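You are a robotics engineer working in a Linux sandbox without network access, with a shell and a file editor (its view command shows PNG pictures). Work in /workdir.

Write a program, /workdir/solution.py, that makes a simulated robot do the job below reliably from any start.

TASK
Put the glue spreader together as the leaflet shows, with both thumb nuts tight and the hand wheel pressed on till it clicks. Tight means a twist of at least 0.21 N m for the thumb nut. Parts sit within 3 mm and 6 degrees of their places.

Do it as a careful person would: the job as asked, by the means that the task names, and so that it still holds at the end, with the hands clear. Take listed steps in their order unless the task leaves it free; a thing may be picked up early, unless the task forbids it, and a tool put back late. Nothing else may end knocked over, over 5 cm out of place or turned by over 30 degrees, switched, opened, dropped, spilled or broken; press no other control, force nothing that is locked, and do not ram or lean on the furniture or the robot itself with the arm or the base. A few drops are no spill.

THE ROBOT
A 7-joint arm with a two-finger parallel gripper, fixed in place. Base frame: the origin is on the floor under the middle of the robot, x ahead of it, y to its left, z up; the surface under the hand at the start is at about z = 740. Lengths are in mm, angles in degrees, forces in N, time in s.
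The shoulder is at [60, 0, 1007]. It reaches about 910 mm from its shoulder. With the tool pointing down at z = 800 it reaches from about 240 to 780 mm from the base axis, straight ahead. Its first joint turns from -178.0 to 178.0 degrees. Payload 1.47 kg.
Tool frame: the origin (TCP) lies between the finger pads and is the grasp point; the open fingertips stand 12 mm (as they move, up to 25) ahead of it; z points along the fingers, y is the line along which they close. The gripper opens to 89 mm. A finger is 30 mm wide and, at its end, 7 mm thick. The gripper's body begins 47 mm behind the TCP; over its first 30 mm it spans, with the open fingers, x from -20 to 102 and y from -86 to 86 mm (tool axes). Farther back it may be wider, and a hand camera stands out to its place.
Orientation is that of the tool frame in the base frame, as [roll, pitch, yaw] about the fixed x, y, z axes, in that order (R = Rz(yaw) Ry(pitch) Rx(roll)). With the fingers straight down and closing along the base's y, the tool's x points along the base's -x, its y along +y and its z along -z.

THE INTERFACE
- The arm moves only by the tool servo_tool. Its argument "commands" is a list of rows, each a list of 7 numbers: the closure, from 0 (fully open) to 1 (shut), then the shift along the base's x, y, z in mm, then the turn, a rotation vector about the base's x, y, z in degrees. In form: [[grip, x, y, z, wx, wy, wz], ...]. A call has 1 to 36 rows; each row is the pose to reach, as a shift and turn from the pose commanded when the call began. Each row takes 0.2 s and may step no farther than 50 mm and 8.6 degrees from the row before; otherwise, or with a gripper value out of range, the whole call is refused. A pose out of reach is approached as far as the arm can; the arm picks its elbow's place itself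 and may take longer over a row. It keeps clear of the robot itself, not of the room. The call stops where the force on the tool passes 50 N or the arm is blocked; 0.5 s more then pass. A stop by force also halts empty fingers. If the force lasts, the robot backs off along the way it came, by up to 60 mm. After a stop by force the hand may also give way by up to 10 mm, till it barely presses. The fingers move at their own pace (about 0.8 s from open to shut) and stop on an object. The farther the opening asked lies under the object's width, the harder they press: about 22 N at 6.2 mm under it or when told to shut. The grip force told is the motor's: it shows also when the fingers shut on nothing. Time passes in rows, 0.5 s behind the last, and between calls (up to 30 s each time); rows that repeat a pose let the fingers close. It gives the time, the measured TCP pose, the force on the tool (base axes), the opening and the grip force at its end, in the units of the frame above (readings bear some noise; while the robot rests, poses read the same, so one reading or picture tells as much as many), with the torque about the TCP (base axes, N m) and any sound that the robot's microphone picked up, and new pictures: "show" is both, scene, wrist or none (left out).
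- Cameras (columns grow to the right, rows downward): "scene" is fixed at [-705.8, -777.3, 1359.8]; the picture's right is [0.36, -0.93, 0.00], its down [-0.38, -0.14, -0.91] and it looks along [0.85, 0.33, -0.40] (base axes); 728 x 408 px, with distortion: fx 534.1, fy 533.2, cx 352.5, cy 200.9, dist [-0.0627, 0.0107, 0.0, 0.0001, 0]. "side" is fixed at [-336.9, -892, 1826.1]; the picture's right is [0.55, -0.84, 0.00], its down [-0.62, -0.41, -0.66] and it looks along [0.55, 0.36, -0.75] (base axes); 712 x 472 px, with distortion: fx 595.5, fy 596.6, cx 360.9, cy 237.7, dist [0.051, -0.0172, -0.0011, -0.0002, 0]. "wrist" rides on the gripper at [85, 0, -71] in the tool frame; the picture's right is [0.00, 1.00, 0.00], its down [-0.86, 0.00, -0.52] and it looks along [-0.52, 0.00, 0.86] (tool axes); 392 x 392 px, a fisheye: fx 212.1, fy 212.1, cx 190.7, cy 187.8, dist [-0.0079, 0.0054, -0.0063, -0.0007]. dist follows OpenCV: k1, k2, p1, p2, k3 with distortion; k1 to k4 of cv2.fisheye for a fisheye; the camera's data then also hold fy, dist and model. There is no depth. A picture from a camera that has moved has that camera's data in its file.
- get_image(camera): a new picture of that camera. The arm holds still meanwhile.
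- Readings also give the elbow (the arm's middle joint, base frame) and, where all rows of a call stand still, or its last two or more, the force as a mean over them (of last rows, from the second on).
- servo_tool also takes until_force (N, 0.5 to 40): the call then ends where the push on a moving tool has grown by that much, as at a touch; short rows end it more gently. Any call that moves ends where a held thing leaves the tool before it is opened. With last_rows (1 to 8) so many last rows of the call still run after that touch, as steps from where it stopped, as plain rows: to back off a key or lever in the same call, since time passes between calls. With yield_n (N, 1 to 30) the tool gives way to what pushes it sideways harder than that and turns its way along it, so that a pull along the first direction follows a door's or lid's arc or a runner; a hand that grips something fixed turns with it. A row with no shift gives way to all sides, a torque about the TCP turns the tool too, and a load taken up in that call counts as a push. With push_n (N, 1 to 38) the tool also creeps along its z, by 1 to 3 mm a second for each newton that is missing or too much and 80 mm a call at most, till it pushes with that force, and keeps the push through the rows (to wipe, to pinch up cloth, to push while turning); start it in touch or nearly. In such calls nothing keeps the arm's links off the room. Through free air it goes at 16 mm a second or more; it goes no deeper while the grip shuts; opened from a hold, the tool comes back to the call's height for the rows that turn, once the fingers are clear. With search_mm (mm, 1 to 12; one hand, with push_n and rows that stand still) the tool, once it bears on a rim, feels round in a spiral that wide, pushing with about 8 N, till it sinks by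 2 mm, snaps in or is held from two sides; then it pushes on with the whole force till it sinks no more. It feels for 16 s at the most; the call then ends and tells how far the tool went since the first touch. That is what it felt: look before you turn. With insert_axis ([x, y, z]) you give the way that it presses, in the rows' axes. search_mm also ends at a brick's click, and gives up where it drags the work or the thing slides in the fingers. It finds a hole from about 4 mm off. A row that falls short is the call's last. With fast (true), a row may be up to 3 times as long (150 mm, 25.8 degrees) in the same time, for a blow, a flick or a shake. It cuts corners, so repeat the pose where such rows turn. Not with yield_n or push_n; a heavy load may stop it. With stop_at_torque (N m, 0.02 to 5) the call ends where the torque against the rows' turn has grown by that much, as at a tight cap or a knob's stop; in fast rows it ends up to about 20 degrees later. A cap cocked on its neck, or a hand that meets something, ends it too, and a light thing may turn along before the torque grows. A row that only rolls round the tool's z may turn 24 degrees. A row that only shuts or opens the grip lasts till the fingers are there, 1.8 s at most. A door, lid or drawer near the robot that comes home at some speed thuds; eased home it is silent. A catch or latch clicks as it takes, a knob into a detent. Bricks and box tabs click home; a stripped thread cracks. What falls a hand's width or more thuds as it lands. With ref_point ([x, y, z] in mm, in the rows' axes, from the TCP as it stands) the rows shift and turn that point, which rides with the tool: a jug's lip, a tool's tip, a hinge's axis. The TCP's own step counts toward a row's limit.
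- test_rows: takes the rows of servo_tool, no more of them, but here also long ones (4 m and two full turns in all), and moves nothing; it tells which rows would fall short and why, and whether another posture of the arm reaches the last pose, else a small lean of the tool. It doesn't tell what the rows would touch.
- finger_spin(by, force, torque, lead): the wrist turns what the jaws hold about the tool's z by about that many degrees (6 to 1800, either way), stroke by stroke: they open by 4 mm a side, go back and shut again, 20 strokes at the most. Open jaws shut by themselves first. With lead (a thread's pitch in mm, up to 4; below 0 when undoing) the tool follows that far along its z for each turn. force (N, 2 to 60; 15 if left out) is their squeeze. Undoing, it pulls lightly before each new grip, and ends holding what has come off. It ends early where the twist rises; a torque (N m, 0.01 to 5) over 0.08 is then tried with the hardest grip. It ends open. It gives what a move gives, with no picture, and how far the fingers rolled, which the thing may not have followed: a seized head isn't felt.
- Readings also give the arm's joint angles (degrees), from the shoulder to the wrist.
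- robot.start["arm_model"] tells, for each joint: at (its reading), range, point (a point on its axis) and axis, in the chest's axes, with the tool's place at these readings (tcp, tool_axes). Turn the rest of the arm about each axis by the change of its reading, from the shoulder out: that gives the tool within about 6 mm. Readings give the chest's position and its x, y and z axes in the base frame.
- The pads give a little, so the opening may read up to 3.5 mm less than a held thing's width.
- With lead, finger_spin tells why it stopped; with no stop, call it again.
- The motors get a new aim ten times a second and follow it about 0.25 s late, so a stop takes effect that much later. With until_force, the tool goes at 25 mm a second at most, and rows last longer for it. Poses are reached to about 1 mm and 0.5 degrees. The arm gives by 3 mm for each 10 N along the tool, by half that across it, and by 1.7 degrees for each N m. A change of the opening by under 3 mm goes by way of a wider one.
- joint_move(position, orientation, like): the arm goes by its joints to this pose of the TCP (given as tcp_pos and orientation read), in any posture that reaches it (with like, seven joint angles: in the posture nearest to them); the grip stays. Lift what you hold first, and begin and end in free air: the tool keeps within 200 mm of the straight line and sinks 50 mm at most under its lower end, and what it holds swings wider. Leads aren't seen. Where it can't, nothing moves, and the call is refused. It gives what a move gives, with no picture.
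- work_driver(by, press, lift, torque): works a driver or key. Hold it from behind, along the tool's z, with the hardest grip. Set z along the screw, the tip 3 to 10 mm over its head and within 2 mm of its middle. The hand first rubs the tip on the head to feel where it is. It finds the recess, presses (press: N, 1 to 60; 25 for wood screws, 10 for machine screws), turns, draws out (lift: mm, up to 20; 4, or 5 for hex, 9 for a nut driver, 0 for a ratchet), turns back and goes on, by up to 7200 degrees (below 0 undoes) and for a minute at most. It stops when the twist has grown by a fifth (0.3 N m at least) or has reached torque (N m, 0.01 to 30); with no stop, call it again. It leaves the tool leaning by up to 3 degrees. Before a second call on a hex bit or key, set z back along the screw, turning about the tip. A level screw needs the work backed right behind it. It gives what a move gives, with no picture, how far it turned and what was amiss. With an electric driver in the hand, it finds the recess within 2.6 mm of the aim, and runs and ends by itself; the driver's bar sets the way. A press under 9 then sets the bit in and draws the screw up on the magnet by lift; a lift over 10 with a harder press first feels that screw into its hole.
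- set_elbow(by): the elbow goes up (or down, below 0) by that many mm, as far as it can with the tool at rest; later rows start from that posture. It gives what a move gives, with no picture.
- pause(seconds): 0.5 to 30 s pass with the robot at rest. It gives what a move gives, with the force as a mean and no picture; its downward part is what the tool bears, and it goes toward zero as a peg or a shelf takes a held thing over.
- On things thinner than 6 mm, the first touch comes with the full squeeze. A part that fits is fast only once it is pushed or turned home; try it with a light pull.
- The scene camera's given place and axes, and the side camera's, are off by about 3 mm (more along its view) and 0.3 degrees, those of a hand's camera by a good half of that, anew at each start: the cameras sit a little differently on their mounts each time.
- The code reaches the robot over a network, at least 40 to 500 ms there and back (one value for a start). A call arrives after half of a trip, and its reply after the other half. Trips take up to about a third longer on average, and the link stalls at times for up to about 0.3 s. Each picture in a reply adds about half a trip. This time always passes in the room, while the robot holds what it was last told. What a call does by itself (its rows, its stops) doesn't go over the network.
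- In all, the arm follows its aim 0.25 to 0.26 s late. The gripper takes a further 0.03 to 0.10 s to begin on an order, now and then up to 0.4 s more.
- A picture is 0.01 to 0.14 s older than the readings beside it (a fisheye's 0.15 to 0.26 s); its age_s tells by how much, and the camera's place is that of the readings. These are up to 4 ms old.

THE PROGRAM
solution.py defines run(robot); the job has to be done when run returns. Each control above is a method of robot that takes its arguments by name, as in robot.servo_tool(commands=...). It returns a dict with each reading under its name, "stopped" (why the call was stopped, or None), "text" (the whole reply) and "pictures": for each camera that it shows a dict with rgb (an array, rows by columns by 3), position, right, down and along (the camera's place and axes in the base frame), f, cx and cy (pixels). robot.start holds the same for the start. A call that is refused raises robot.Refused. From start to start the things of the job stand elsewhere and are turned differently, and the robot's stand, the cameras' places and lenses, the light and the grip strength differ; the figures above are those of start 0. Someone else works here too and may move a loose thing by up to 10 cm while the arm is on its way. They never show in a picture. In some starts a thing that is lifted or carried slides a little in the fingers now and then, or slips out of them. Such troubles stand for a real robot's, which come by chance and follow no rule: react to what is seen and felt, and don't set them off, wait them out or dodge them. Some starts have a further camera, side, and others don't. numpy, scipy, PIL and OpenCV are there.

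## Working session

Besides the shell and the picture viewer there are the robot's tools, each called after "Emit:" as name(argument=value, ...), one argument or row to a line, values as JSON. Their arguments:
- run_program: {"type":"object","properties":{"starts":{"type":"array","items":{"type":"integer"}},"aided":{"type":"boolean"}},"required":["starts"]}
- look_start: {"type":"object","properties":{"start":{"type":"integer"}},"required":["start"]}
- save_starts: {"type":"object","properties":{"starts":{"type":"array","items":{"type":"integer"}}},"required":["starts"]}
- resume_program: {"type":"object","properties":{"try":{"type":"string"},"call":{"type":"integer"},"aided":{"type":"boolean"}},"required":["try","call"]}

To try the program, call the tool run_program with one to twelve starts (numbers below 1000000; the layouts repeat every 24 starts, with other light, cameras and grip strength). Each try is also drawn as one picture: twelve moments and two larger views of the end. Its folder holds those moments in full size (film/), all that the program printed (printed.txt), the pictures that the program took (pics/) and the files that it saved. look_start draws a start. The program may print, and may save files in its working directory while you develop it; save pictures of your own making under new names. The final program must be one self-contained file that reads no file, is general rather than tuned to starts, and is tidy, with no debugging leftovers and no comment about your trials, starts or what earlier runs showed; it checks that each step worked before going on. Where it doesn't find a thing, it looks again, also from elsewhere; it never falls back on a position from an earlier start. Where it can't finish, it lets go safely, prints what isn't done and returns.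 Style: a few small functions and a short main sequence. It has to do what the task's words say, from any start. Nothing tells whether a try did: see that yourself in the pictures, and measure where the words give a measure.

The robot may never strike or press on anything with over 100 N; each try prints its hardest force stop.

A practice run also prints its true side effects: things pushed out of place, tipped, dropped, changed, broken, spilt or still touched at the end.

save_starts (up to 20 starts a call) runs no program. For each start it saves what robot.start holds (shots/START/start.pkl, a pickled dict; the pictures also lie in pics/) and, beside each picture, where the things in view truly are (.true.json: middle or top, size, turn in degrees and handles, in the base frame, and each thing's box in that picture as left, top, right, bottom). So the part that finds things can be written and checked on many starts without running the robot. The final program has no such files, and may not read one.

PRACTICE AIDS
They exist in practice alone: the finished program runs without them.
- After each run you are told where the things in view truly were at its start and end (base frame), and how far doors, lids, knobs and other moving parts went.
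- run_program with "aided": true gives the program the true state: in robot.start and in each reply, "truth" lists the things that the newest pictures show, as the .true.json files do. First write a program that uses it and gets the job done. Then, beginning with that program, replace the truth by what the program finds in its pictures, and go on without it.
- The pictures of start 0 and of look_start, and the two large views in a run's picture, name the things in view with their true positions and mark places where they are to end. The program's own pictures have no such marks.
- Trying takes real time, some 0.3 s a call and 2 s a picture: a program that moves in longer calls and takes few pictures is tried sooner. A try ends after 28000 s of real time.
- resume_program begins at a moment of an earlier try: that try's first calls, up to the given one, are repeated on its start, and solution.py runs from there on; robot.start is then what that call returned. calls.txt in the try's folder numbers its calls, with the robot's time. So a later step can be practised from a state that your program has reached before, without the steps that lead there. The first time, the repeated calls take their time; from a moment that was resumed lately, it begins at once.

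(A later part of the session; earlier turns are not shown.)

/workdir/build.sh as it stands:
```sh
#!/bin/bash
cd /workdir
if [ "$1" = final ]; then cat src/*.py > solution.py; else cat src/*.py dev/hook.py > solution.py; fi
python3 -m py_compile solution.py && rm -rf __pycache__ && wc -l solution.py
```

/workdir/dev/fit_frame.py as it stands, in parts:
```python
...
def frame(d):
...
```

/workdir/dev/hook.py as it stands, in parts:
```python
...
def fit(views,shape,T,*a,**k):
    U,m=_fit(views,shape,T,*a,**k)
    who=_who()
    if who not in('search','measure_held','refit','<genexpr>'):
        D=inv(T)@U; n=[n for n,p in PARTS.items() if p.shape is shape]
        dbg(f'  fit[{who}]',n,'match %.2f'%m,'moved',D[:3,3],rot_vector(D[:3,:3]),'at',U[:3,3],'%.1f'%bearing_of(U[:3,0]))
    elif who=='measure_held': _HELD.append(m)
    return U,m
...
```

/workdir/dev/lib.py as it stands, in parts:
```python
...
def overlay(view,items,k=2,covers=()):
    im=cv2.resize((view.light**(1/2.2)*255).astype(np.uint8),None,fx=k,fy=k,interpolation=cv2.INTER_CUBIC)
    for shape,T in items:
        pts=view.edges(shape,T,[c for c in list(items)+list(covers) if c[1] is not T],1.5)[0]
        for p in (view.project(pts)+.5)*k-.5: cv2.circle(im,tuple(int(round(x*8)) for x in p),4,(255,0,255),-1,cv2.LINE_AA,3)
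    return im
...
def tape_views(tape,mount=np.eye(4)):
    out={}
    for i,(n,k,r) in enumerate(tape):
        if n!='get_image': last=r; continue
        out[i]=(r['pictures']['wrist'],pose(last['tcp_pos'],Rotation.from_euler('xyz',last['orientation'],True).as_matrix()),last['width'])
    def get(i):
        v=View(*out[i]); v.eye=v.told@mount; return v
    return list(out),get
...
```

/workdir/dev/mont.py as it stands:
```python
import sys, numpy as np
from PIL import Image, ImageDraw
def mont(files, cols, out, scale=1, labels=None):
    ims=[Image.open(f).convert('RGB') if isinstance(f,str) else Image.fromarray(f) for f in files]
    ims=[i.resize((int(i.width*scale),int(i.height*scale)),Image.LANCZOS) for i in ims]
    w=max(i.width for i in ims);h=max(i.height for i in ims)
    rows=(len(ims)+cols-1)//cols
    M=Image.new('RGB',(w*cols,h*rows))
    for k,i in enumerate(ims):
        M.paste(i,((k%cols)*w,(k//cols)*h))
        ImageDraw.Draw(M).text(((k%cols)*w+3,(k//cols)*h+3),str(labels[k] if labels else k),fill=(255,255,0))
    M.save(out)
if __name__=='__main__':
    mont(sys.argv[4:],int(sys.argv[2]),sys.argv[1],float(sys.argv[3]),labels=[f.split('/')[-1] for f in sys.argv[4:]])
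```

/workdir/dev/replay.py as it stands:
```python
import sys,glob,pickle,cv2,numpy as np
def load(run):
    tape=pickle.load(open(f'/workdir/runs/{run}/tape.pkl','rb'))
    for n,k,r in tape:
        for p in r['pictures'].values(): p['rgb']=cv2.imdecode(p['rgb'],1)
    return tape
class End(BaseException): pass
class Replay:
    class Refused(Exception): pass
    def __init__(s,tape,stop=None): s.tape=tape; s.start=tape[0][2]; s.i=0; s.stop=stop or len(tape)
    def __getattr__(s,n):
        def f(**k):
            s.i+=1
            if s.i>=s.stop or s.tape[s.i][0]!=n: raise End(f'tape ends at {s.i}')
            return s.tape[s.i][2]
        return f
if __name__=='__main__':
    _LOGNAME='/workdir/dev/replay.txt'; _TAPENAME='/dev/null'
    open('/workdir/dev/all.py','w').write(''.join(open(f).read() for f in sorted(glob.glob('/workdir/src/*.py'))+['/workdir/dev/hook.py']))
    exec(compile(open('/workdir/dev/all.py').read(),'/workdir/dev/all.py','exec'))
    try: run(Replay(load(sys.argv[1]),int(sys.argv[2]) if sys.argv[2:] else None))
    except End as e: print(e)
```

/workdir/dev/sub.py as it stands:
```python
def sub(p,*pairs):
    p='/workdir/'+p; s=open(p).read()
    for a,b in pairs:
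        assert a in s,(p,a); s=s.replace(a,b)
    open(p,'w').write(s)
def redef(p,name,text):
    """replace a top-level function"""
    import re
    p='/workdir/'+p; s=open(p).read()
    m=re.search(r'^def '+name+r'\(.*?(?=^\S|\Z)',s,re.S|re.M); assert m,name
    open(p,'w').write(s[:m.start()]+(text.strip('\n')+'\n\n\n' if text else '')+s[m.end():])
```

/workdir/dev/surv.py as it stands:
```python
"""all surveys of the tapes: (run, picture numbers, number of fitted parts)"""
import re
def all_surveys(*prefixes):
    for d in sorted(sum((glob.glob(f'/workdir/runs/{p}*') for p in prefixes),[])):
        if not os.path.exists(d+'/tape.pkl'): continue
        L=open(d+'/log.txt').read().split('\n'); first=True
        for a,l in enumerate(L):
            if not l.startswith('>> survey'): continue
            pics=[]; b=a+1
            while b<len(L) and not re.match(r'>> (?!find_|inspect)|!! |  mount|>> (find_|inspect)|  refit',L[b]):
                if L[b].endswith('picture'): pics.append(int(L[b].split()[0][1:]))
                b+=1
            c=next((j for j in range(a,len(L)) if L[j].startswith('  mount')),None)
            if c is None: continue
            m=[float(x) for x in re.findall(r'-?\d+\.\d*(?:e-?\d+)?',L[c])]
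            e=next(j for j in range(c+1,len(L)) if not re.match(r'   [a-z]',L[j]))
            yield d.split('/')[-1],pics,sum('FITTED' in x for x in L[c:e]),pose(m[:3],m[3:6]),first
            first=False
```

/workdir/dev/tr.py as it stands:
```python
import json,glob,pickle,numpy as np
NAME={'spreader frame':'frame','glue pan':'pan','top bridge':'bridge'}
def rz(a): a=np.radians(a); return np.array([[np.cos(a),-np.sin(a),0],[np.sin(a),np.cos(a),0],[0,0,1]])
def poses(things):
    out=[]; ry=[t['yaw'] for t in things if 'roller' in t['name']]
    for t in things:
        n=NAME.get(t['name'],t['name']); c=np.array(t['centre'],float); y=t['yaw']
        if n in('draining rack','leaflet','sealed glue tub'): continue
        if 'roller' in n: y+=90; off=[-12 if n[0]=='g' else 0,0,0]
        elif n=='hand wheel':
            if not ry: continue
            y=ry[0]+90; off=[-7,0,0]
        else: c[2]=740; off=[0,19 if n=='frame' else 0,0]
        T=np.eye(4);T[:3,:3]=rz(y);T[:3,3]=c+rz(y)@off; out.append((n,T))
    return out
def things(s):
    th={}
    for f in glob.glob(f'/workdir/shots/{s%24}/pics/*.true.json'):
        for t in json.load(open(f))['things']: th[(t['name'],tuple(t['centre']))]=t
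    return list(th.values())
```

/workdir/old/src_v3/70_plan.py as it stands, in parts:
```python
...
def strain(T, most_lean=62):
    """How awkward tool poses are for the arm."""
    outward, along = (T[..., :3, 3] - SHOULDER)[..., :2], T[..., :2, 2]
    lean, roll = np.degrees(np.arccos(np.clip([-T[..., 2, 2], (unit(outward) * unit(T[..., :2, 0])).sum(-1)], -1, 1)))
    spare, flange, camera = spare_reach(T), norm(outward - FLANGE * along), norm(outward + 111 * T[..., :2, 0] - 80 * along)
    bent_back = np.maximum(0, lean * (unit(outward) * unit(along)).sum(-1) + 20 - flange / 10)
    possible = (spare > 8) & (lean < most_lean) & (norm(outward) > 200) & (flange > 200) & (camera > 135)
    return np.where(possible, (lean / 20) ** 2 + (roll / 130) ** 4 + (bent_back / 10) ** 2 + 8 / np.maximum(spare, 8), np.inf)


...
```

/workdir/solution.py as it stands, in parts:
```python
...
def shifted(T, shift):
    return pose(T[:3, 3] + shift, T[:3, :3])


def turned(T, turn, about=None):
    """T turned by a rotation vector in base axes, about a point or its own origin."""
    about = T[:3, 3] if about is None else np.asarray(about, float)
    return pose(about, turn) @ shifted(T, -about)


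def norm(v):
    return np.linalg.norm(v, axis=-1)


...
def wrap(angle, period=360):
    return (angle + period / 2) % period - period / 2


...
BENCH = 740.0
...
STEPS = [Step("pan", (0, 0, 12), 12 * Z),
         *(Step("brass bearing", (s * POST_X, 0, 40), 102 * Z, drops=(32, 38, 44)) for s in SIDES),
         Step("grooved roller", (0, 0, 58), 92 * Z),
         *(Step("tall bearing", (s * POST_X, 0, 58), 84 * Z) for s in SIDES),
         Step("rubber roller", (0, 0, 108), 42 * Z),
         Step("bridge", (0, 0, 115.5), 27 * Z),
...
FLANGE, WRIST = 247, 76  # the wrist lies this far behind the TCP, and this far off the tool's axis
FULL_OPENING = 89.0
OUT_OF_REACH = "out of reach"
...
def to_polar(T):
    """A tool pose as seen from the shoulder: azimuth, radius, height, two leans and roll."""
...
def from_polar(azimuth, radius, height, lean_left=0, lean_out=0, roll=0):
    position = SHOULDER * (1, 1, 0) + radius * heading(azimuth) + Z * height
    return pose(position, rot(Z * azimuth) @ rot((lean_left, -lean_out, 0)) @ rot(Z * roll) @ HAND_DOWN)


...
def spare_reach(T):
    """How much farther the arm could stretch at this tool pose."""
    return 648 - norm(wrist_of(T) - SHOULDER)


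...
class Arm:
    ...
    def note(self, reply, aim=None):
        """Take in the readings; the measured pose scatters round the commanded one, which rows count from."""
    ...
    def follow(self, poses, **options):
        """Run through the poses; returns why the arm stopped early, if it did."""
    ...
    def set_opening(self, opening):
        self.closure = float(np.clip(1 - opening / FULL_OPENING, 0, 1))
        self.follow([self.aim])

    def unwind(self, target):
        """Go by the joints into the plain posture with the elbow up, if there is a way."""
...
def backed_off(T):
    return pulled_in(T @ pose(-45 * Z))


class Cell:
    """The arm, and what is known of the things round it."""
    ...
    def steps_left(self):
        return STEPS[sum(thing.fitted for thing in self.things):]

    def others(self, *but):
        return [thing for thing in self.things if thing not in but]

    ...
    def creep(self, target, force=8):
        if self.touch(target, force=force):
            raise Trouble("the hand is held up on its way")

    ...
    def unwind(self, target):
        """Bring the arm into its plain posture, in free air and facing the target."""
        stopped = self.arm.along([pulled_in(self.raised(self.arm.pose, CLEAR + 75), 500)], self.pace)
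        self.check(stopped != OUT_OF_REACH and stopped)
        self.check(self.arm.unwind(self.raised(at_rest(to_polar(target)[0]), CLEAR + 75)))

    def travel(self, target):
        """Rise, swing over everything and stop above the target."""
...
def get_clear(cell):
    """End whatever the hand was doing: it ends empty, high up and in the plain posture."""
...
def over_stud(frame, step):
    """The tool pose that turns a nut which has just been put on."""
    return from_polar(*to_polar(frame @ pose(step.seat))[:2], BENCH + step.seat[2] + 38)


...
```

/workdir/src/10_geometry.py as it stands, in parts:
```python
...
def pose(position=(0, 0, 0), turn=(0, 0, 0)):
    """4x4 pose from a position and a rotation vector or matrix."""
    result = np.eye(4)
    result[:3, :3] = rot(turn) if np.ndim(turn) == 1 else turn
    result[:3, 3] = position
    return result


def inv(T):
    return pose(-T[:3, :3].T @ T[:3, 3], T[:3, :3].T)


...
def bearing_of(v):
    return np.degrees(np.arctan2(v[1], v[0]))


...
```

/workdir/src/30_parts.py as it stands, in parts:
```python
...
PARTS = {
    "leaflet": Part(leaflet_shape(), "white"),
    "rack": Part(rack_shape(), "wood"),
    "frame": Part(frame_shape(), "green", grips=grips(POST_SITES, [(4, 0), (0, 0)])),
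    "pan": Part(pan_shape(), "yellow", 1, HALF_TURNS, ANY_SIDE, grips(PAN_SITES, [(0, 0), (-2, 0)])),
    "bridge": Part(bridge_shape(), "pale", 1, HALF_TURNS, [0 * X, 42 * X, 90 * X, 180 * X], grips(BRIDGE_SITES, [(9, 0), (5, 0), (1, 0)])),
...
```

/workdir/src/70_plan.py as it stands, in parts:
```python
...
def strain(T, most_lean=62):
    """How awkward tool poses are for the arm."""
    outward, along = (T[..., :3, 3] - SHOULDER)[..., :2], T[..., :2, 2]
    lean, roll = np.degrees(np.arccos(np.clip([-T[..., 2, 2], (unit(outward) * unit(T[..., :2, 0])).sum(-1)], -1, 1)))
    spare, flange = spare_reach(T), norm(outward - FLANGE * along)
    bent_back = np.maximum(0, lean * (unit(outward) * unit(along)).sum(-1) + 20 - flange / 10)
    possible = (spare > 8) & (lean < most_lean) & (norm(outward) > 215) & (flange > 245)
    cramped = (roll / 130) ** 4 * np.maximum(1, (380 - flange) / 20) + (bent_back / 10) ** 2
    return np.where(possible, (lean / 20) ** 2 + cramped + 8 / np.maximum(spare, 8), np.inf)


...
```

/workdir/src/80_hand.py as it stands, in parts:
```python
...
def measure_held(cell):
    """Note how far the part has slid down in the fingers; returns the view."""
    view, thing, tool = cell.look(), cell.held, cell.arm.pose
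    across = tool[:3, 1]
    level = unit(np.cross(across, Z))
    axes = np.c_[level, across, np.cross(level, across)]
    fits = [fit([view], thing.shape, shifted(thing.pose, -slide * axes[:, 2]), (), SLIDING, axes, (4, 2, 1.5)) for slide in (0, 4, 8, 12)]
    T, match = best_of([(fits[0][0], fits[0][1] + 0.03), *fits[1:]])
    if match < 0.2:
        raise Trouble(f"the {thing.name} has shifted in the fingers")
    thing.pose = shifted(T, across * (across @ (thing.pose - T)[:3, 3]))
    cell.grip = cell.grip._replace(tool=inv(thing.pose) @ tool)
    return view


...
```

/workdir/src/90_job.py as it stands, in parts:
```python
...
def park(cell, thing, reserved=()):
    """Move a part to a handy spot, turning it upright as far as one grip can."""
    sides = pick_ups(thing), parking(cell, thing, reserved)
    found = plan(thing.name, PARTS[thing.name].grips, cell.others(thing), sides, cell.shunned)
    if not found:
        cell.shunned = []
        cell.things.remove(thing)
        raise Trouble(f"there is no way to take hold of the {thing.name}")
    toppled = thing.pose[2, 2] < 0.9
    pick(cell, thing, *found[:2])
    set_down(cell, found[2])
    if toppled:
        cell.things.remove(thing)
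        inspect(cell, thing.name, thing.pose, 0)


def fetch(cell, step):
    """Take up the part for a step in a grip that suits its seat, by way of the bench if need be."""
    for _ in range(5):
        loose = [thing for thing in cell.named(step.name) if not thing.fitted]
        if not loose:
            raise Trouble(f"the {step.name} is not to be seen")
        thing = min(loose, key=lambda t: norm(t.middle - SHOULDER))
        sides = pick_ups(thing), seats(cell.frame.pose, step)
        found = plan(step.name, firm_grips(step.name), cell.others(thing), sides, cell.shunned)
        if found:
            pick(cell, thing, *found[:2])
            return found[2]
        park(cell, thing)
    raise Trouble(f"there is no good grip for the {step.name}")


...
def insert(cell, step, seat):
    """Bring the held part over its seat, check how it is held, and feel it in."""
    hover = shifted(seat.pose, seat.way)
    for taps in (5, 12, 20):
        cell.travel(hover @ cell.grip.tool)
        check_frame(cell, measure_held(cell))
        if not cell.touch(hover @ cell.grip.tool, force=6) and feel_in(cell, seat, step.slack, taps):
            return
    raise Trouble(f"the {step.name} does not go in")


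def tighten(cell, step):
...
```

```bash
cd /workdir && export OMP_NUM_THREADS=1 OPENBLAS_NUM_THREADS=1; grep -n "plan\[fetch\]" runs/024_start73/log.txt | tail -2; grep "mount" runs/024_start73/log.txt; cat > /tmp/w3.py <<'E'
exec(open('/workdir/dev/lib.py').read()); exec(open('/workdir/dev/surv.py').read())
run='024_start73'; tape=load(run); mount=list(all_surveys(run))[1][3]
ids,get=tape_views(tape,mount)
v=get(298); W=pose((828.68,84.83,786.9),Z*-45)
W,m=fit([v],PARTS['hand wheel'].shape,W); print(m,bearing_of(W[:3,0]))
r=tape[300][2]; T=pose(r['tcp_pos'],Rotation.from_euler('xyz',r['orientation'],True).as_matrix())
ims=[overlay(v,[(PARTS['hand wheel'].shape,W)])]
v=get(306); H=v.tool@inv(T)@W; ims.append(overlay(v,[(PARTS['hand wheel'].shape,H)]))
mont(ims,2,'/tmp/a.png',0.8)
E
python /tmp/w3.py
```

```text
450:  plan[fetch] tool [  6.32 -12.48  12.48] z [-0.13  0.7  -0.7 ] w 55 c1.7 [  5. 770. 799.  35.  29. -48.] [ 27. 637. 815.  15.  -8.   4.]
528:  plan[fetch] tool [ 2.32 -6.75 16.3 ] z [-0.13  0.38 -0.92] w 55 c1.0 [ 84. 494. 786.  -6.  -5.  52.] [ 27. 632. 815.  12.  -8.   4.]
  mount [ 0.6   0.71 -2.88] [-0.04  0.19 -0.03]
  mount [ 0.57  0.34 -2.48] [-0.03  0.22 -0.04]
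  mount [ 0.01 -0.53 -2.82] [-0.26  0.33  0.01]
0.587461010047566 -45.70408218374625
```

View /tmp/a.png

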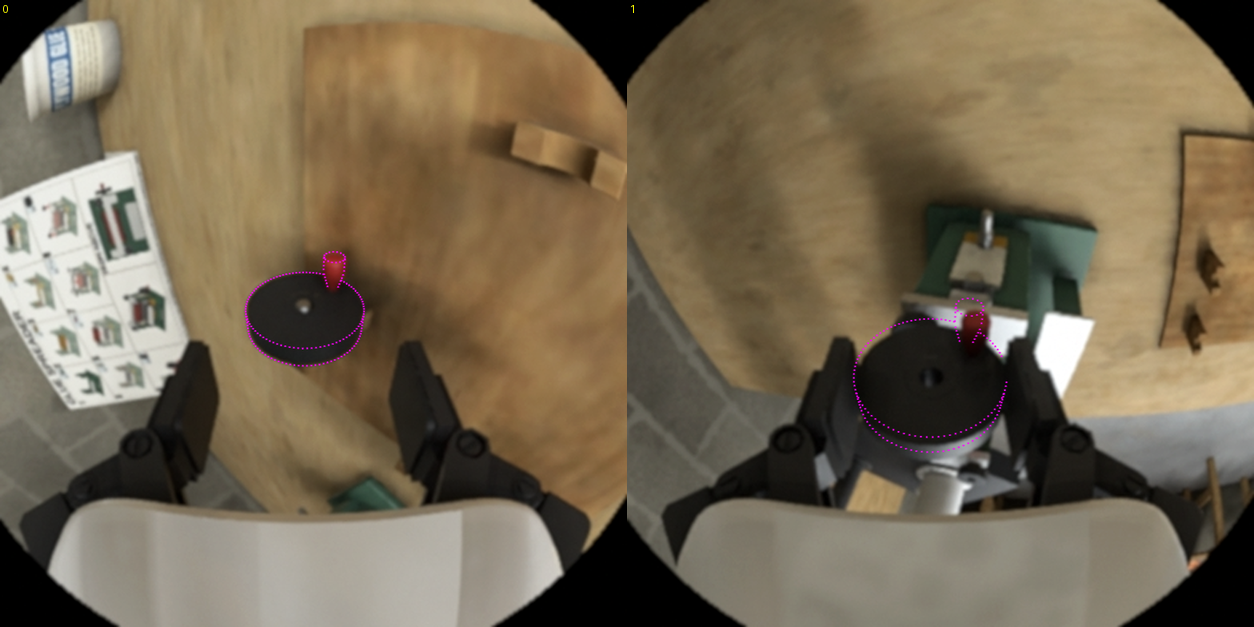

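```bash
cd /workdir && export OMP_NUM_THREADS=1 OPENBLAS_NUM_THREADS=1; cp solution.py old/solution_024_dev.py; python - <<'E'
exec(open('/workdir/dev/sub.py').read())
sub('src/70_plan.py',
 ('''    spare, flange = spare_reach(T), norm(outward - FLANGE * along)
''','''    spare, flange, camera = spare_reach(T), norm(outward - FLANGE * along), norm(outward + 111 * T[..., :2, 0])
'''),
 ('(norm(outward) > 215) & (flange > 245)','(norm(outward) > 215) & (flange > 245) & (camera > 215)'),
 ('''    cramped = (roll / 130) ** 4 * np.maximum(1, (380 - flange) / 20) + (bent_back / 10) ** 2
    return np.where(possible, (lean / 20) ** 2 + cramped + 8 / np.maximum(spare, 8), np.inf)''',
 '''    return np.where(possible, (lean / 20) ** 2 + (roll / 130) ** 4 + (bent_back / 10) ** 2 + 8 / np.maximum(spare, 8), np.inf)'''))
sub('src/80_hand.py',('for slide in (0, 4, 8, 12)]','for slide in (0, -3, 4, 8, 12)]'))
sub('src/90_job.py',('''    for _ in range(5):
        loose''','''    for shunned in [cell.shunned] * 2 + [()] * 3:
        loose'''),('''cell.others(thing), sides, cell.shunned)
        if found:''','''cell.others(thing), sides, shunned)
        if found:'''),
 ('''step.slack, taps):
            return
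''','''step.slack, taps):
            return
        if cell.arm.stopped == OUT_OF_REACH:
            cell.unwind(hover)
'''))
E
(timeout 570 python dev/lay.py 4 5 7 18 > /tmp/l1.txt &) ; timeout 570 python dev/lay.py 20 10 6 19 11; cat /tmp/l1.txt
```

```text
20 - [322, 502] DRAW -60 park(brid r626 lean0 c0>r468 t0 d0) hand:26/19 c1 52+6s
10 - [350, 473] brid:15/15 c3 12+4s
6 L [592, 417] 4+6s
19 L [422, 601] 9+5s
11 L [418, 494] park(pan r784 lean22 c3>r457 t0 d0) 5+8s
4 L [254, 434] DRAW -120 park(tall r591 lean0 c0>r514 t0 d0) brid:22/22 c4 49+7s
5 - [383, 376] brid:15/15 c3 4+4s
7 - [439, 298] park(bras r834 lean37 c3>r469 t0 d0) brid:15/15 c3 4+6s
18 - [379, 386] 3+4s
```

```bash
cd /workdir && tail -3 runs/024_start94/calls.txt; grep -n "finger" runs/024_start94/log.txt | cut -c1-420; cat src/*.py > solution.py; cat >> solution.py <<'E'


def run(robot):
    cell = Cell(robot); arm = cell.arm
    for x, y in ((597.0, 103.0), (664.0, -72.0)):
        target = from_polar(*to_polar(pose((x, y, 0)))[:2], BENCH + 145.5 + 38)
        arm.set_opening(42); cell.travel(target); cell.creep(target)
        for torque in (0.21, 0.3):
            r = robot.get_image(camera="wrist")
            before = [(t['centre'], t['yaw']) for t in r['truth'] if 'nut' in t['name']]
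            arm.note(robot.finger_spin(by=360, force=15, torque=torque, lead=1.25)); text = arm.reply['text']
            r = robot.get_image(camera="wrist")
            print(torque, before, [(t['centre'], t['yaw']) for t in r['truth'] if 'nut' in t['name']], [l for l in text.split('\n') if 'rolled' in l or 'stopp' in l or 'heard' in l])
        arm.closure = 1 - arm.width / FULL_OPENING
        cell.creep(backed_off(arm.pose))
E
```

```text
268 975.0 s servo_tool
269 976.9 s joint_move
270 978.1 s servo_tool
327:   #216 t=618 finge  {'by': 1080, 'force': 15, 'torque': 0.3, 'lead': 1.25} -> [663.8, -71.4, 920.2] F [0.4, -1.0, 0.4] w 44.3 mean force: [0.01, -0.1, -0.09] fingers rolled: 1070.0 strokes: 7
328:   #217 t=679 finge  {'by': 1080, 'force': 15, 'torque': 0.3, 'lead': 1.25} -> [662.9, -71.7, 917.8] F [-0.2, -0.1, -0.5] w 44.0 mean force: [0.0, -0.03, 0.03] fingers rolled: 900.0 strokes: 6
329:   #218 t=711 finge  {'by': 1080, 'force': 15, 'torque': 0.3, 'lead': 1.25} -> [663.0, -71.6, 917.1] F [0.1, -0.5, 0.9] w 44.0 mean force: [-0.09, -0.04, 0.28] fingers rolled: 184.0 strokes: 4 stopped: the twist at the wrist rose to the torque asked for
363:   #241 t=819 finge  {'by': 1080, 'force': 15, 'torque': 0.3, 'lead': 1.25} -> [596.9, 102.5, 920.4] F [0.6, -0.6, -0.3] w 43.1 mean force: [-0.04, -0.09, -0.36] fingers rolled: 1060.0 strokes: 7
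364:   #242 t=880 finge  {'by': 1080, 'force': 15, 'torque': 0.3, 'lead': 1.25} -> [596.9, 102.8, 916.8] F [-0.2, -0.2, -0.6] w 42.3 mean force: [-0.18, 0.02, -0.04] fingers rolled: 900.0 strokes: 6
365:   #243 t=914 finge  {'by': 1080, 'force': 15, 'torque': 0.3, 'lead': 1.25} -> [597.5, 103.0, 917.0] F [0.0, -0.3, 0.0] w 41.9 mean force: [0.26, 0.02, -0.23] fingers rolled: 220.0 strokes: 4 stopped: the twist at the wrist rose to the torque asked for
```

Emit:
resume_program(
  try="024_start94",
  call=269,
  aided=true,
)

```text
start 94: the program ran to its end; ended at 843 s after 20 calls; force stops 0; side effects: none; picture: runs/025_start94/film.png
truly, at the start (base frame, mm): spreader frame middle [612.0, 14.0, 819.0], turned -85.0 degrees; glue pan middle [561.0, 256.0, 756.0], turned -76.0 degrees; brass bearing middle [346.0, 227.0, 749.0], turned -33.0 degrees; tall bearing middle [747.0, 84.0, 765.0], turned -135.0 degrees; brass bearing middle [412.0, 88.0, 749.0], turned -107.0 degrees; tall bearing middle [575.0, 432.0, 765.0], turned -69.0 degrees; grooved roller middle [447.0, -276.0, 779.0], turned 179.0 degrees; rubber roller middle [527.0, -265.0, 779.0], turned 179.0 degrees; top bridge middle [736.0, 336.0, 755.0], turned 118.0 degrees; thumb nut middle [442.0, 297.0, 748.0], turned -13.0 degrees; thumb nut middle [455.0, 240.0, 748.0], turned -168.0 degrees; hand wheel middle [611.0, -265.0, 787.0], turned 107.0 degrees; draining rack middle [531.0, -265.0, 771.0], turned -91.0 degrees
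truly, at the end (base frame, mm): spreader frame middle [408.0, -14.0, 819.0], turned -58.0 degrees; glue pan middle [424.0, -5.0, 769.0], turned -58.0 degrees; brass bearing middle [375.0, 72.0, 789.0], turned -58.0 degrees; tall bearing middle [747.0, 84.0, 765.0], turned -135.0 degrees; brass bearing middle [471.0, -79.0, 789.0], turned -58.0 degrees; tall bearing middle [575.0, 432.0, 765.0], turned -69.0 degrees; grooved roller middle [447.0, -290.0, 779.0], turned 175.0 degrees; rubber roller middle [528.0, -287.0, 779.0], turned 175.0 degrees; top bridge middle [736.0, 336.0, 755.0], turned 118.0 degrees; thumb nut middle [400.0, 12.0, 765.0], turned -117.0 degrees; thumb nut middle [493.0, -66.0, 894.0], turned -170.0 degrees; hand wheel middle [612.0, -293.0, 787.0], turned 175.0 degrees; leaflet middle [920.0, -43.0, 873.0], turned -78.0 degrees; draining rack middle [532.0, -286.0, 771.0], turned -95.0 degrees
0.21 [([400.0, 12.0, 765.0], -117.0), ([493.0, -66.0, 894.0], -170.0)] [([400.0, 12.0, 765.0], -117.0), ([493.0, -66.0, 894.0], -170.0)] ['fingers rolled: 0.0', 'stopped: the jaws are shut, and hold nothing']
0.3 [([400.0, 12.0, 765.0], -117.0), ([493.0, -66.0, 894.0], -170.0)] [([400.0, 12.0, 765.0], -117.0), ([493.0, -66.0, 894.0], -170.0)] ['fingers rolled: 0.0', 'stopped: the jaws are shut, and hold nothing']
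0.21 [([400.0, 12.0, 765.0], -117.0), ([493.0, -66.0, 894.0], -170.0)] [([400.0, 12.0, 765.0], -117.0), ([493.0, -66.0, 894.0], -170.0)] ['fingers rolled: 0.0', 'stopped: the jaws are shut, and hold nothing']
0.3 [([400.0, 12.0, 765.0], -117.0), ([493.0, -66.0, 894.0], -170.0)] [([400.0, 12.0, 765.0], -117.0), ([493.0, -66.0, 894.0], -170.0)] ['fingers rolled: 0.0', 'stopped: the jaws are shut, and hold nothing']
```

```bash
cd /workdir && ./build.sh && cat >> solution.py <<'E'

_CELLS=[]; _init=Cell.__init__
def _i(s,r): _init(s,r); _CELLS.append(s)
Cell.__init__=_i
_run0=_run
def _run(robot):
    _run0(robot); cell=_CELLS[0]; arm=cell.arm
    if cell.steps_left(): return
    def nuts(): return [(t['centre'][2], t['yaw']) for t in robot.get_image(camera="wrist")['truth'] if 'nut' in t['name']]
    for step in STEPS[8:10]:
        target = over_stud(cell.frame.pose, step)
        arm.set_opening(42); cell.travel(target); cell.creep(target)
        for torque in (0.21, 0.3):
            before = nuts()
            arm.note(robot.finger_spin(by=360, force=15, torque=torque, lead=1.25)); text = arm.reply['text']
            print(torque, before, nuts(), [l[:60] for l in text.split('\n') if 'rolled' in l or 'stopp' in l or 'heard' in l])
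        arm.closure = 1 - arm.width / FULL_OPENING
        cell.creep(backed_off(arm.pose))
    get_clear(cell)
E
```

```text
1553 solution.py
```

Emit:
run_program(
  starts=[100,116,106,97],
  aided=true,
)

```text
start 100: the program ran to its end; ended at 1701 s after 513 calls; force stops 0; side effects: none; picture: runs/026_start100/film.png
truly, at the start (base frame, mm): spreader frame middle [403.0, 42.0, 819.0], turned -178.0 degrees; glue pan middle [391.0, 420.0, 756.0], turned -91.0 degrees; brass bearing middle [401.0, 214.0, 749.0], turned 92.0 degrees; tall bearing middle [634.0, 142.0, 765.0], turned -130.0 degrees; brass bearing middle [611.0, 343.0, 749.0], turned 81.0 degrees; tall bearing middle [645.0, 219.0, 765.0], turned 124.0 degrees; grooved roller middle [415.0, -297.0, 779.0], turned -147.0 degrees; rubber roller middle [475.0, -243.0, 779.0], turned -147.0 degrees; top bridge middle [774.0, 303.0, 755.0], turned -97.0 degrees; thumb nut middle [609.0, 412.0, 748.0], turned -26.0 degrees; thumb nut middle [533.0, 405.0, 748.0], turned 56.0 degrees; hand wheel middle [545.0, -196.0, 787.0], turned 141.0 degrees; draining rack middle [478.0, -241.0, 771.0], turned -57.0 degrees
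truly, at the end (base frame, mm): spreader frame middle [518.0, 47.0, 819.0], turned -178.0 degrees; glue pan middle [518.0, 27.0, 769.0], turned -178.0 degrees; brass bearing middle [429.0, 24.0, 789.0], turned -178.0 degrees; tall bearing middle [429.0, 24.0, 823.0], turned 3.0 degrees; brass bearing middle [609.0, 32.0, 789.0], turned 2.0 degrees; tall bearing middle [609.0, 32.0, 823.0], turned -178.0 degrees; grooved roller middle [508.0, 27.0, 798.0], turned 92.0 degrees; rubber roller middle [520.0, 27.0, 848.0], turned -88.0 degrees; top bridge middle [519.0, 27.0, 870.0], turned 2.0 degrees; thumb nut middle [608.0, 57.0, 894.0], turned -65.0 degrees; thumb nut middle [430.0, -1.0, 894.0], turned -24.0 degrees; hand wheel middle [391.0, 22.0, 798.0], turned -88.0 degrees; draining rack middle [479.0, -240.0, 771.0], turned -57.0 degrees
Setback: the pan slipped out of the fingers.
Setback: the brass bearing slipped out of the fingers.
Setback: the tall bearing slipped out of the fingers.
The glue spreader is put together.
0.21 [(894.0, -55.0), (894.0, -16.0)] [(894.0, -55.0), (894.0, -22.0)] ['fingers rolled: 0.0', 'stopped: the twist at the wrist rose to the torque asked for']
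0.3 [(894.0, -55.0), (894.0, -22.0)] [(894.0, -55.0), (894.0, -24.0)] ['fingers rolled: 1.0', 'stopped: the twist at the wrist rose to the torque asked for']
0.21 [(894.0, -55.0), (894.0, -24.0)] [(894.0, -60.0), (894.0, -24.0)] ['fingers rolled: 0.0', 'stopped: the twist at the wrist rose to the torque asked for']
0.3 [(894.0, -60.0), (894.0, -24.0)] [(894.0, -65.0), (894.0, -24.0)] ['fingers rolled: 1.0', 'stopped: the twist at the wrist rose to the torque asked for']

start 116: the program ran to its end; ended at 1946 s after 609 calls; force stops 0; side effects: none; picture: runs/026_start116/film.png
truly, at the start (base frame, mm): spreader frame middle [472.0, 22.0, 819.0], turned 180.0 degrees; glue pan middle [499.0, 367.0, 756.0], turned -56.0 degrees; brass bearing middle [636.0, 316.0, 749.0], turned 72.0 degrees; tall bearing middle [638.0, 379.0, 765.0], turned 168.0 degrees; brass bearing middle [698.0, 435.0, 749.0], turned 97.0 degrees; tall bearing middle [538.0, 206.0, 765.0], turned 46.0 degrees; grooved roller middle [627.0, -231.0, 779.0], turned 148.0 degrees; rubber roller middle [702.0, -263.0, 779.0], turned 148.0 degrees; top bridge middle [663.0, 169.0, 755.0], turned 84.0 degrees; thumb nut middle [392.0, 195.0, 748.0], turned 108.0 degrees; thumb nut middle [409.0, 486.0, 748.0], turned 78.0 degrees; hand wheel middle [774.0, -307.0, 787.0], turned 76.0 degrees
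truly, at the end (base frame, mm): spreader frame middle [531.0, 23.0, 819.0], turned 180.0 degrees; glue pan middle [532.0, 4.0, 769.0], turned 180.0 degrees; brass bearing middle [441.0, 5.0, 789.0], turned 180.0 degrees; tall bearing middle [621.0, 4.0, 823.0], turned 180.0 degrees; brass bearing middle [621.0, 4.0, 789.0], turned 180.0 degrees; tall bearing middle [441.0, 5.0, 823.0], turned 180.0 degrees; grooved roller middle [520.0, 4.0, 798.0], turned 90.0 degrees; rubber roller middle [532.0, 4.0, 848.0], turned 90.0 degrees; top bridge middle [532.0, 4.0, 870.0], turned 0.0 degrees; thumb nut middle [441.0, -20.0, 894.0], turned 43.0 degrees; thumb nut middle [621.0, 29.0, 894.0], turned 12.0 degrees; hand wheel middle [403.0, 5.0, 798.0], turned 90.0 degrees
Setback: the bridge slipped out of the fingers.
Setback: the pan slipped out of the fingers.
Setback: the pan slipped out of the fingers.
Setback: the pan slipped out of the fingers.
Setback: the thumb nut is not where it was.
The glue spreader is put together.
0.21 [(894.0, 48.0), (894.0, 17.0)] [(894.0, 52.0), (894.0, 17.0)] ['fingers rolled: 2.0', 'stopped: the twist at the wrist rose to the torque asked for']
0.3 [(894.0, 52.0), (894.0, 17.0)] [(894.0, 43.0), (894.0, 17.0)] ['fingers rolled: 1.0', 'stopped: the twist at the wrist rose to the torque asked for']
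0.21 [(894.0, 43.0), (894.0, 17.0)] [(894.0, 43.0), (894.0, 15.0)] ['fingers rolled: 2.0', 'stopped: the twist at the wrist rose to the torque asked for']
0.3 [(894.0, 43.0), (894.0, 15.0)] [(894.0, 43.0), (894.0, 12.0)] ['fingers rolled: 1.0', 'stopped: the twist at the wrist rose to the torque asked for']

start 106: the program ran to its end; ended at 1518 s after 402 calls; force stops 0; side effects: none; picture: runs/026_start106/film.png
truly, at the start (base frame, mm): spreader frame middle [430.0, 133.0, 819.0], turned -116.0 degrees; glue pan middle [782.0, 18.0, 756.0], turned 71.0 degrees; brass bearing middle [544.0, 355.0, 749.0], turned 127.0 degrees; tall bearing middle [443.0, 355.0, 765.0], turned -110.0 degrees; brass bearing middle [764.0, 283.0, 749.0], turned 139.0 degrees; tall bearing middle [613.0, -12.0, 765.0], turned -11.0 degrees; grooved roller middle [438.0, -223.0, 779.0], turned -171.0 degrees; rubber roller middle [515.0, -198.0, 779.0], turned -171.0 degrees; top bridge middle [765.0, 411.0, 755.0], turned -162.0 degrees; thumb nut middle [679.0, 156.0, 748.0], turned 170.0 degrees; thumb nut middle [641.0, 248.0, 748.0], turned -129.0 degrees; hand wheel middle [598.0, -184.0, 787.0], turned 117.0 degrees
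truly, at the end (base frame, mm): spreader frame middle [430.0, 133.0, 819.0], turned -116.0 degrees; glue pan middle [447.0, 124.0, 769.0], turned -116.0 degrees; brass bearing middle [407.0, 44.0, 789.0], turned 64.0 degrees; tall bearing middle [407.0, 44.0, 823.0], turned -116.0 degrees; brass bearing middle [486.0, 206.0, 789.0], turned 64.0 degrees; tall bearing middle [486.0, 207.0, 823.0], turned -116.0 degrees; grooved roller middle [442.0, 115.0, 798.0], turned 154.0 degrees; rubber roller middle [446.0, 125.0, 848.0], turned -26.0 degrees; top bridge middle [446.0, 124.0, 870.0], turned -115.0 degrees; thumb nut middle [463.0, 217.0, 894.0], turned 140.0 degrees; thumb nut middle [430.0, 33.0, 894.0], turned -141.0 degrees; hand wheel middle [391.0, 10.0, 798.0], turned -26.0 degrees
Setback: the brass bearing is not where it was.
Setback: the thumb nut slipped out of the fingers.
The glue spreader is put together.
0.21 [(894.0, 141.0), (894.0, -137.0)] [(894.0, 141.0), (894.0, -137.0)] ['fingers rolled: 2.0', 'stopped: the twist at the wrist rose to the torque asked for']
0.3 [(894.0, 141.0), (894.0, -137.0)] [(894.0, 141.0), (894.0, -141.0)] ['fingers rolled: 45.0', 'stopped: the twist at the wrist rose to the torque asked for']
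0.21 [(894.0, 141.0), (894.0, -141.0)] [(894.0, 140.0), (894.0, -141.0)] ['fingers rolled: 1.0', 'stopped: the twist at the wrist rose to the torque asked for']
0.3 [(894.0, 140.0), (894.0, -141.0)] [(894.0, 140.0), (894.0, -141.0)] ['fingers rolled: 2.0', 'stopped: the twist at the wrist rose to the torque asked for']

start 97: the program ran to its end; ended at 1395 s after 409 calls; force stops 0; side effects: none; picture: runs/026_start97/film.png
truly, at the start (base frame, mm): spreader frame middle [576.0, 243.0, 819.0], turned 30.0 degrees; glue pan middle [271.0, 388.0, 756.0], turned 106.0 degrees; brass bearing middle [352.0, 280.0, 749.0], turned -76.0 degrees; tall bearing middle [315.0, 605.0, 765.0], turned 156.0 degrees; brass bearing middle [466.0, 346.0, 749.0], turned -160.0 degrees; tall bearing middle [369.0, 449.0, 765.0], turned -85.0 degrees; grooved roller middle [725.0, -43.0, 779.0], turned -135.0 degrees; rubber roller middle [774.0, 22.0, 779.0], turned -135.0 degrees; top bridge middle [617.0, 580.0, 755.0], turned -158.0 degrees; thumb nut middle [428.0, 528.0, 748.0], turned -152.0 degrees; thumb nut middle [390.0, 700.0, 748.0], turned 51.0 degrees; hand wheel middle [833.0, 81.0, 787.0], turned 152.0 degrees
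truly, at the end (base frame, mm): spreader frame middle [525.0, 213.0, 819.0], turned 29.0 degrees; glue pan middle [516.0, 231.0, 769.0], turned -151.0 degrees; brass bearing middle [594.0, 274.0, 789.0], turned -150.0 degrees; tall bearing middle [437.0, 185.0, 823.0], turned 30.0 degrees; brass bearing middle [437.0, 185.0, 789.0], turned -150.0 degrees; tall bearing middle [594.0, 274.0, 823.0], turned -150.0 degrees; grooved roller middle [525.0, 235.0, 798.0], turned -60.0 degrees; rubber roller middle [516.0, 230.0, 848.0], turned -60.0 degrees; top bridge middle [516.0, 230.0, 870.0], turned -151.0 degrees; thumb nut middle [582.0, 296.0, 894.0], turned -178.0 degrees; thumb nut middle [449.0, 164.0, 894.0], turned 6.0 degrees; hand wheel middle [626.0, 293.0, 798.0], turned -60.0 degrees; draining rack middle [777.0, 25.0, 771.0], turned -45.0 degrees
Setback: the thumb nut slipped out of the fingers.
The glue spreader is put together.
0.21 [(894.0, -174.0), (894.0, 11.0)] [(894.0, -174.0), (894.0, 11.0)] ['fingers rolled: 1.0', 'stopped: the twist at the wrist rose to the torque asked for']
0.3 [(894.0, -174.0), (894.0, 11.0)] [(894.0, -178.0), (894.0, 11.0)] ['fingers rolled: 1.0', 'stopped: the twist at the wrist rose to the torque asked for']
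0.21 [(894.0, -178.0), (894.0, 11.0)] [(894.0, -178.0), (894.0, 10.0)] ['fingers rolled: 1.0', 'stopped: the twist at the wrist rose to the torque asked for']
0.3 [(894.0, -178.0), (894.0, 10.0)] [(894.0, -178.0), (894.0, 6.0)] ['fingers rolled: 36.0', 'stopped: the twist at the wrist rose to the torque asked for']
```

```bash
cd /workdir && ./build.sh && cat >> solution.py <<'E'

_CELLS=[]; _init=Cell.__init__
def _i(s,r): _init(s,r); _CELLS.append(s)
Cell.__init__=_i
_run0=_run
def _run(robot):
    _run0(robot); cell=_CELLS[0]; arm=cell.arm
    if cell.steps_left(): return
    def nut(p): return min(((norm(np.array(t['centre'][:2])-p[:2]), t['yaw']) for t in robot.get_image(camera="wrist")['truth'] if 'nut' in t['name']))[1]
    for step in STEPS[8:10]:
        target = over_stud(cell.frame.pose, step) ; target = shifted(target, -6*Z)
        y = nut(target[:3,3]); b = bearing_of(target[:3,1]); target = turned(target, Z*wrap(y-b,36))
        arm.set_opening(42); cell.travel(target); cell.creep(target); out=[nut(target[:3,3])]
        arm.set_opening(0); out.append((arm.width, nut(target[:3,3])))
        T=arm.aim
        for k in range(1,22):
            arm.follow([turned(T,-Z*1.5*k)]*3); r=arm.reply
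            out.append((round(1.5*k,1), r['ft_torque'][2], nut(target[:3,3]), round(arm.width,1)) + tuple(l for l in r['text'].split('\n') if 'heard' in l))
            if abs(r['ft_torque'][2])>0.5: break
        print(*out)
        arm.set_opening(44)
        cell.creep(backed_off(arm.pose))
    get_clear(cell)
E
```

```text
1553 solution.py
```

Emit:
run_program(
  starts=[118,105],
  aided=true,
)

```text
start 118: the program ran to its end; ended at 1403 s after 474 calls; force stops 0; side effects: none; picture: runs/027_start118/film.png
truly, at the start (base frame, mm): spreader frame middle [612.0, 14.0, 819.0], turned -85.0 degrees; glue pan middle [561.0, 256.0, 756.0], turned -76.0 degrees; brass bearing middle [346.0, 227.0, 749.0], turned -33.0 degrees; tall bearing middle [747.0, 84.0, 765.0], turned -135.0 degrees; brass bearing middle [412.0, 88.0, 749.0], turned -107.0 degrees; tall bearing middle [575.0, 432.0, 765.0], turned -69.0 degrees; grooved roller middle [447.0, -276.0, 779.0], turned 179.0 degrees; rubber roller middle [527.0, -265.0, 779.0], turned 179.0 degrees; top bridge middle [736.0, 336.0, 755.0], turned 118.0 degrees; thumb nut middle [442.0, 297.0, 748.0], turned -13.0 degrees; thumb nut middle [455.0, 240.0, 748.0], turned -168.0 degrees; hand wheel middle [611.0, -265.0, 787.0], turned 107.0 degrees
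truly, at the end (base frame, mm): spreader frame middle [611.0, 14.0, 819.0], turned -85.0 degrees; glue pan middle [631.0, 17.0, 769.0], turned -85.0 degrees; brass bearing middle [622.0, 106.0, 789.0], turned -85.0 degrees; tall bearing middle [622.0, 106.0, 823.0], turned -85.0 degrees; brass bearing middle [639.0, -74.0, 789.0], turned -85.0 degrees; tall bearing middle [639.0, -74.0, 823.0], turned -85.0 degrees; grooved roller middle [632.0, 5.0, 798.0], turned -175.0 degrees; rubber roller middle [631.0, 16.0, 848.0], turned -175.0 degrees; top bridge middle [630.0, 17.0, 870.0], turned 95.0 degrees; thumb nut middle [597.0, 103.0, 894.0], turned -149.0 degrees; thumb nut middle [664.0, -71.0, 894.0], turned 134.0 degrees; hand wheel middle [642.0, -111.0, 798.0], turned 5.0 degrees
Setback: the thumb nut slipped out of the fingers.
Setback: the thumb nut slipped out of the fingers.
The glue spreader is put together.
135.0 (29.5, 135.0) (1.5, 0.19, 135.0, 29.5) (3.0, 0.14, 135.0, 29.5) (4.5, 0.33, 134.0, 29.5) (6.0, 0.3, 134.0, 30.0) (7.5, 0.21, 134.0, 30.0) (9.0, 0.27, 134.0, 30.0) (10.5, 0.22, 134.0, 30.0) (12.0, 0.16, 134.0, 30.0) (13.5, 0.11, 134.0, 30.0) (15.0, 0.07, 134.0, 30.0) (16.5, -0.03, 134.0, 29.7) (18.0, 0.04, 134.0, 29.7) (19.5, 0.05, 134.0, 29.7) (21.0, 0.09, 134.0, 29.1) (22.5, -0.03, 134.0, 29.1) (24.0, -0.08, 134.0, 29.1) (25.5, -0.06, 134.0, 29.0) (27.0, -0.08, 134.0, 29.0) (28.5, -0.15, 134.0, 28.5) (30.0, -0.04, 134.0, 28.1) (31.5, 0.13, 134.0, 28.1)
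-139.0 (28.4, -139.0) (1.5, -0.18, -139.0, 28.0) (3.0, -0.11, -139.0, 28.0) (4.5, 0.16, -139.0, 27.7) (6.0, 0.35, -139.0, 27.7) (7.5, 0.24, -141.0, 28.1) (9.0, 0.46, -142.0, 28.1) (10.5, 0.46, -143.0, 28.1) (12.0, 0.48, -144.0, 28.1) (13.5, 0.36, -145.0, 28.1) (15.0, 0.29, -146.0, 28.5) (16.5, 0.45, -146.0, 28.5) (18.0, 0.32, -147.0, 28.8) (19.5, 0.34, -147.0, 28.8) (21.0, 0.4, -147.0, 28.8) (22.5, 0.34, -148.0, 29.3) (24.0, 0.37, -148.0, 29.3) (25.5, 0.17, -148.0, 29.8) (27.0, 0.27, -148.0, 29.8) (28.5, 0.27, -148.0, 29.8) (30.0, 0.16, -149.0, 29.8) (31.5, 0.27, -149.0, 29.8)

start 105: the program ran to its end; ended at 1212 s after 405 calls; force stops 0; side effects: none; picture: runs/027_start105/film.png
truly, at the start (base frame, mm): spreader frame middle [544.0, -18.0, 819.0], turned -92.0 degrees; glue pan middle [729.0, -92.0, 756.0], turned 152.0 degrees; brass bearing middle [288.0, 103.0, 749.0], turned -48.0 degrees; tall bearing middle [337.0, 312.0, 765.0], turned -49.0 degrees; brass bearing middle [653.0, 168.0, 749.0], turned -83.0 degrees; tall bearing middle [366.0, 109.0, 765.0], turned 61.0 degrees; grooved roller middle [365.0, -352.0, 779.0], turned -158.0 degrees; rubber roller middle [434.0, -310.0, 779.0], turned -158.0 degrees; top bridge middle [677.0, 382.0, 755.0], turned 156.0 degrees; thumb nut middle [716.0, 207.0, 748.0], turned -113.0 degrees; thumb nut middle [407.0, 172.0, 748.0], turned -144.0 degrees; hand wheel middle [512.0, -278.0, 787.0], turned 130.0 degrees; draining rack middle [438.0, -309.0, 771.0], turned -68.0 degrees
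truly, at the end (base frame, mm): spreader frame middle [544.0, -18.0, 819.0], turned -92.0 degrees; glue pan middle [563.0, -19.0, 769.0], turned -92.0 degrees; brass bearing middle [559.0, -109.0, 789.0], turned -92.0 degrees; tall bearing middle [566.0, 72.0, 823.0], turned -92.0 degrees; brass bearing middle [567.0, 72.0, 789.0], turned -92.0 degrees; tall bearing middle [559.0, -108.0, 823.0], turned 88.0 degrees; grooved roller middle [563.0, -29.0, 798.0], turned 178.0 degrees; rubber roller middle [563.0, -19.0, 848.0], turned -2.0 degrees; top bridge middle [563.0, -18.0, 870.0], turned -92.0 degrees; thumb nut middle [541.0, 72.0, 894.0], turned -164.0 degrees; thumb nut middle [584.0, -109.0, 894.0], turned 167.0 degrees; hand wheel middle [558.0, -146.0, 798.0], turned -2.0 degrees
Setback: the bridge slipped out of the fingers.
The glue spreader is put together.
174.0 (28.6, 174.0) (1.5, -0.07, 174.0, 28.1) (3.0, 0.07, 174.0, 28.1) (4.5, 0.1, 174.0, 27.6) (6.0, 0.2, 173.0, 27.6) (7.5, 0.35, 172.0, 27.8) (9.0, 0.32, 171.0, 27.8) (10.5, 0.33, 170.0, 27.8) (12.0, 0.48, 169.0, 27.8) (13.5, 0.58, 167.0, 27.8)
-149.0 (28.4, -149.0) (1.5, -0.02, -149.0, 27.8) (3.0, 0.02, -149.0, 27.8) (4.5, 0.21, -149.0, 27.7) (6.0, 0.34, -150.0, 27.7) (7.5, 0.45, -151.0, 27.7) (9.0, 0.31, -153.0, 27.7) (10.5, 0.27, -154.0, 28.2) (12.0, 0.44, -155.0, 28.2) (13.5, 0.4, -157.0, 28.2) (15.0, 0.29, -158.0, 28.2) (16.5, 0.41, -159.0, 28.2) (18.0, 0.38, -160.0, 28.2) (19.5, 0.37, -162.0, 28.2) (21.0, 0.49, -163.0, 28.2) (22.5, 0.42, -163.0, 28.2) (24.0, 0.56, -164.0, 28.2)
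```

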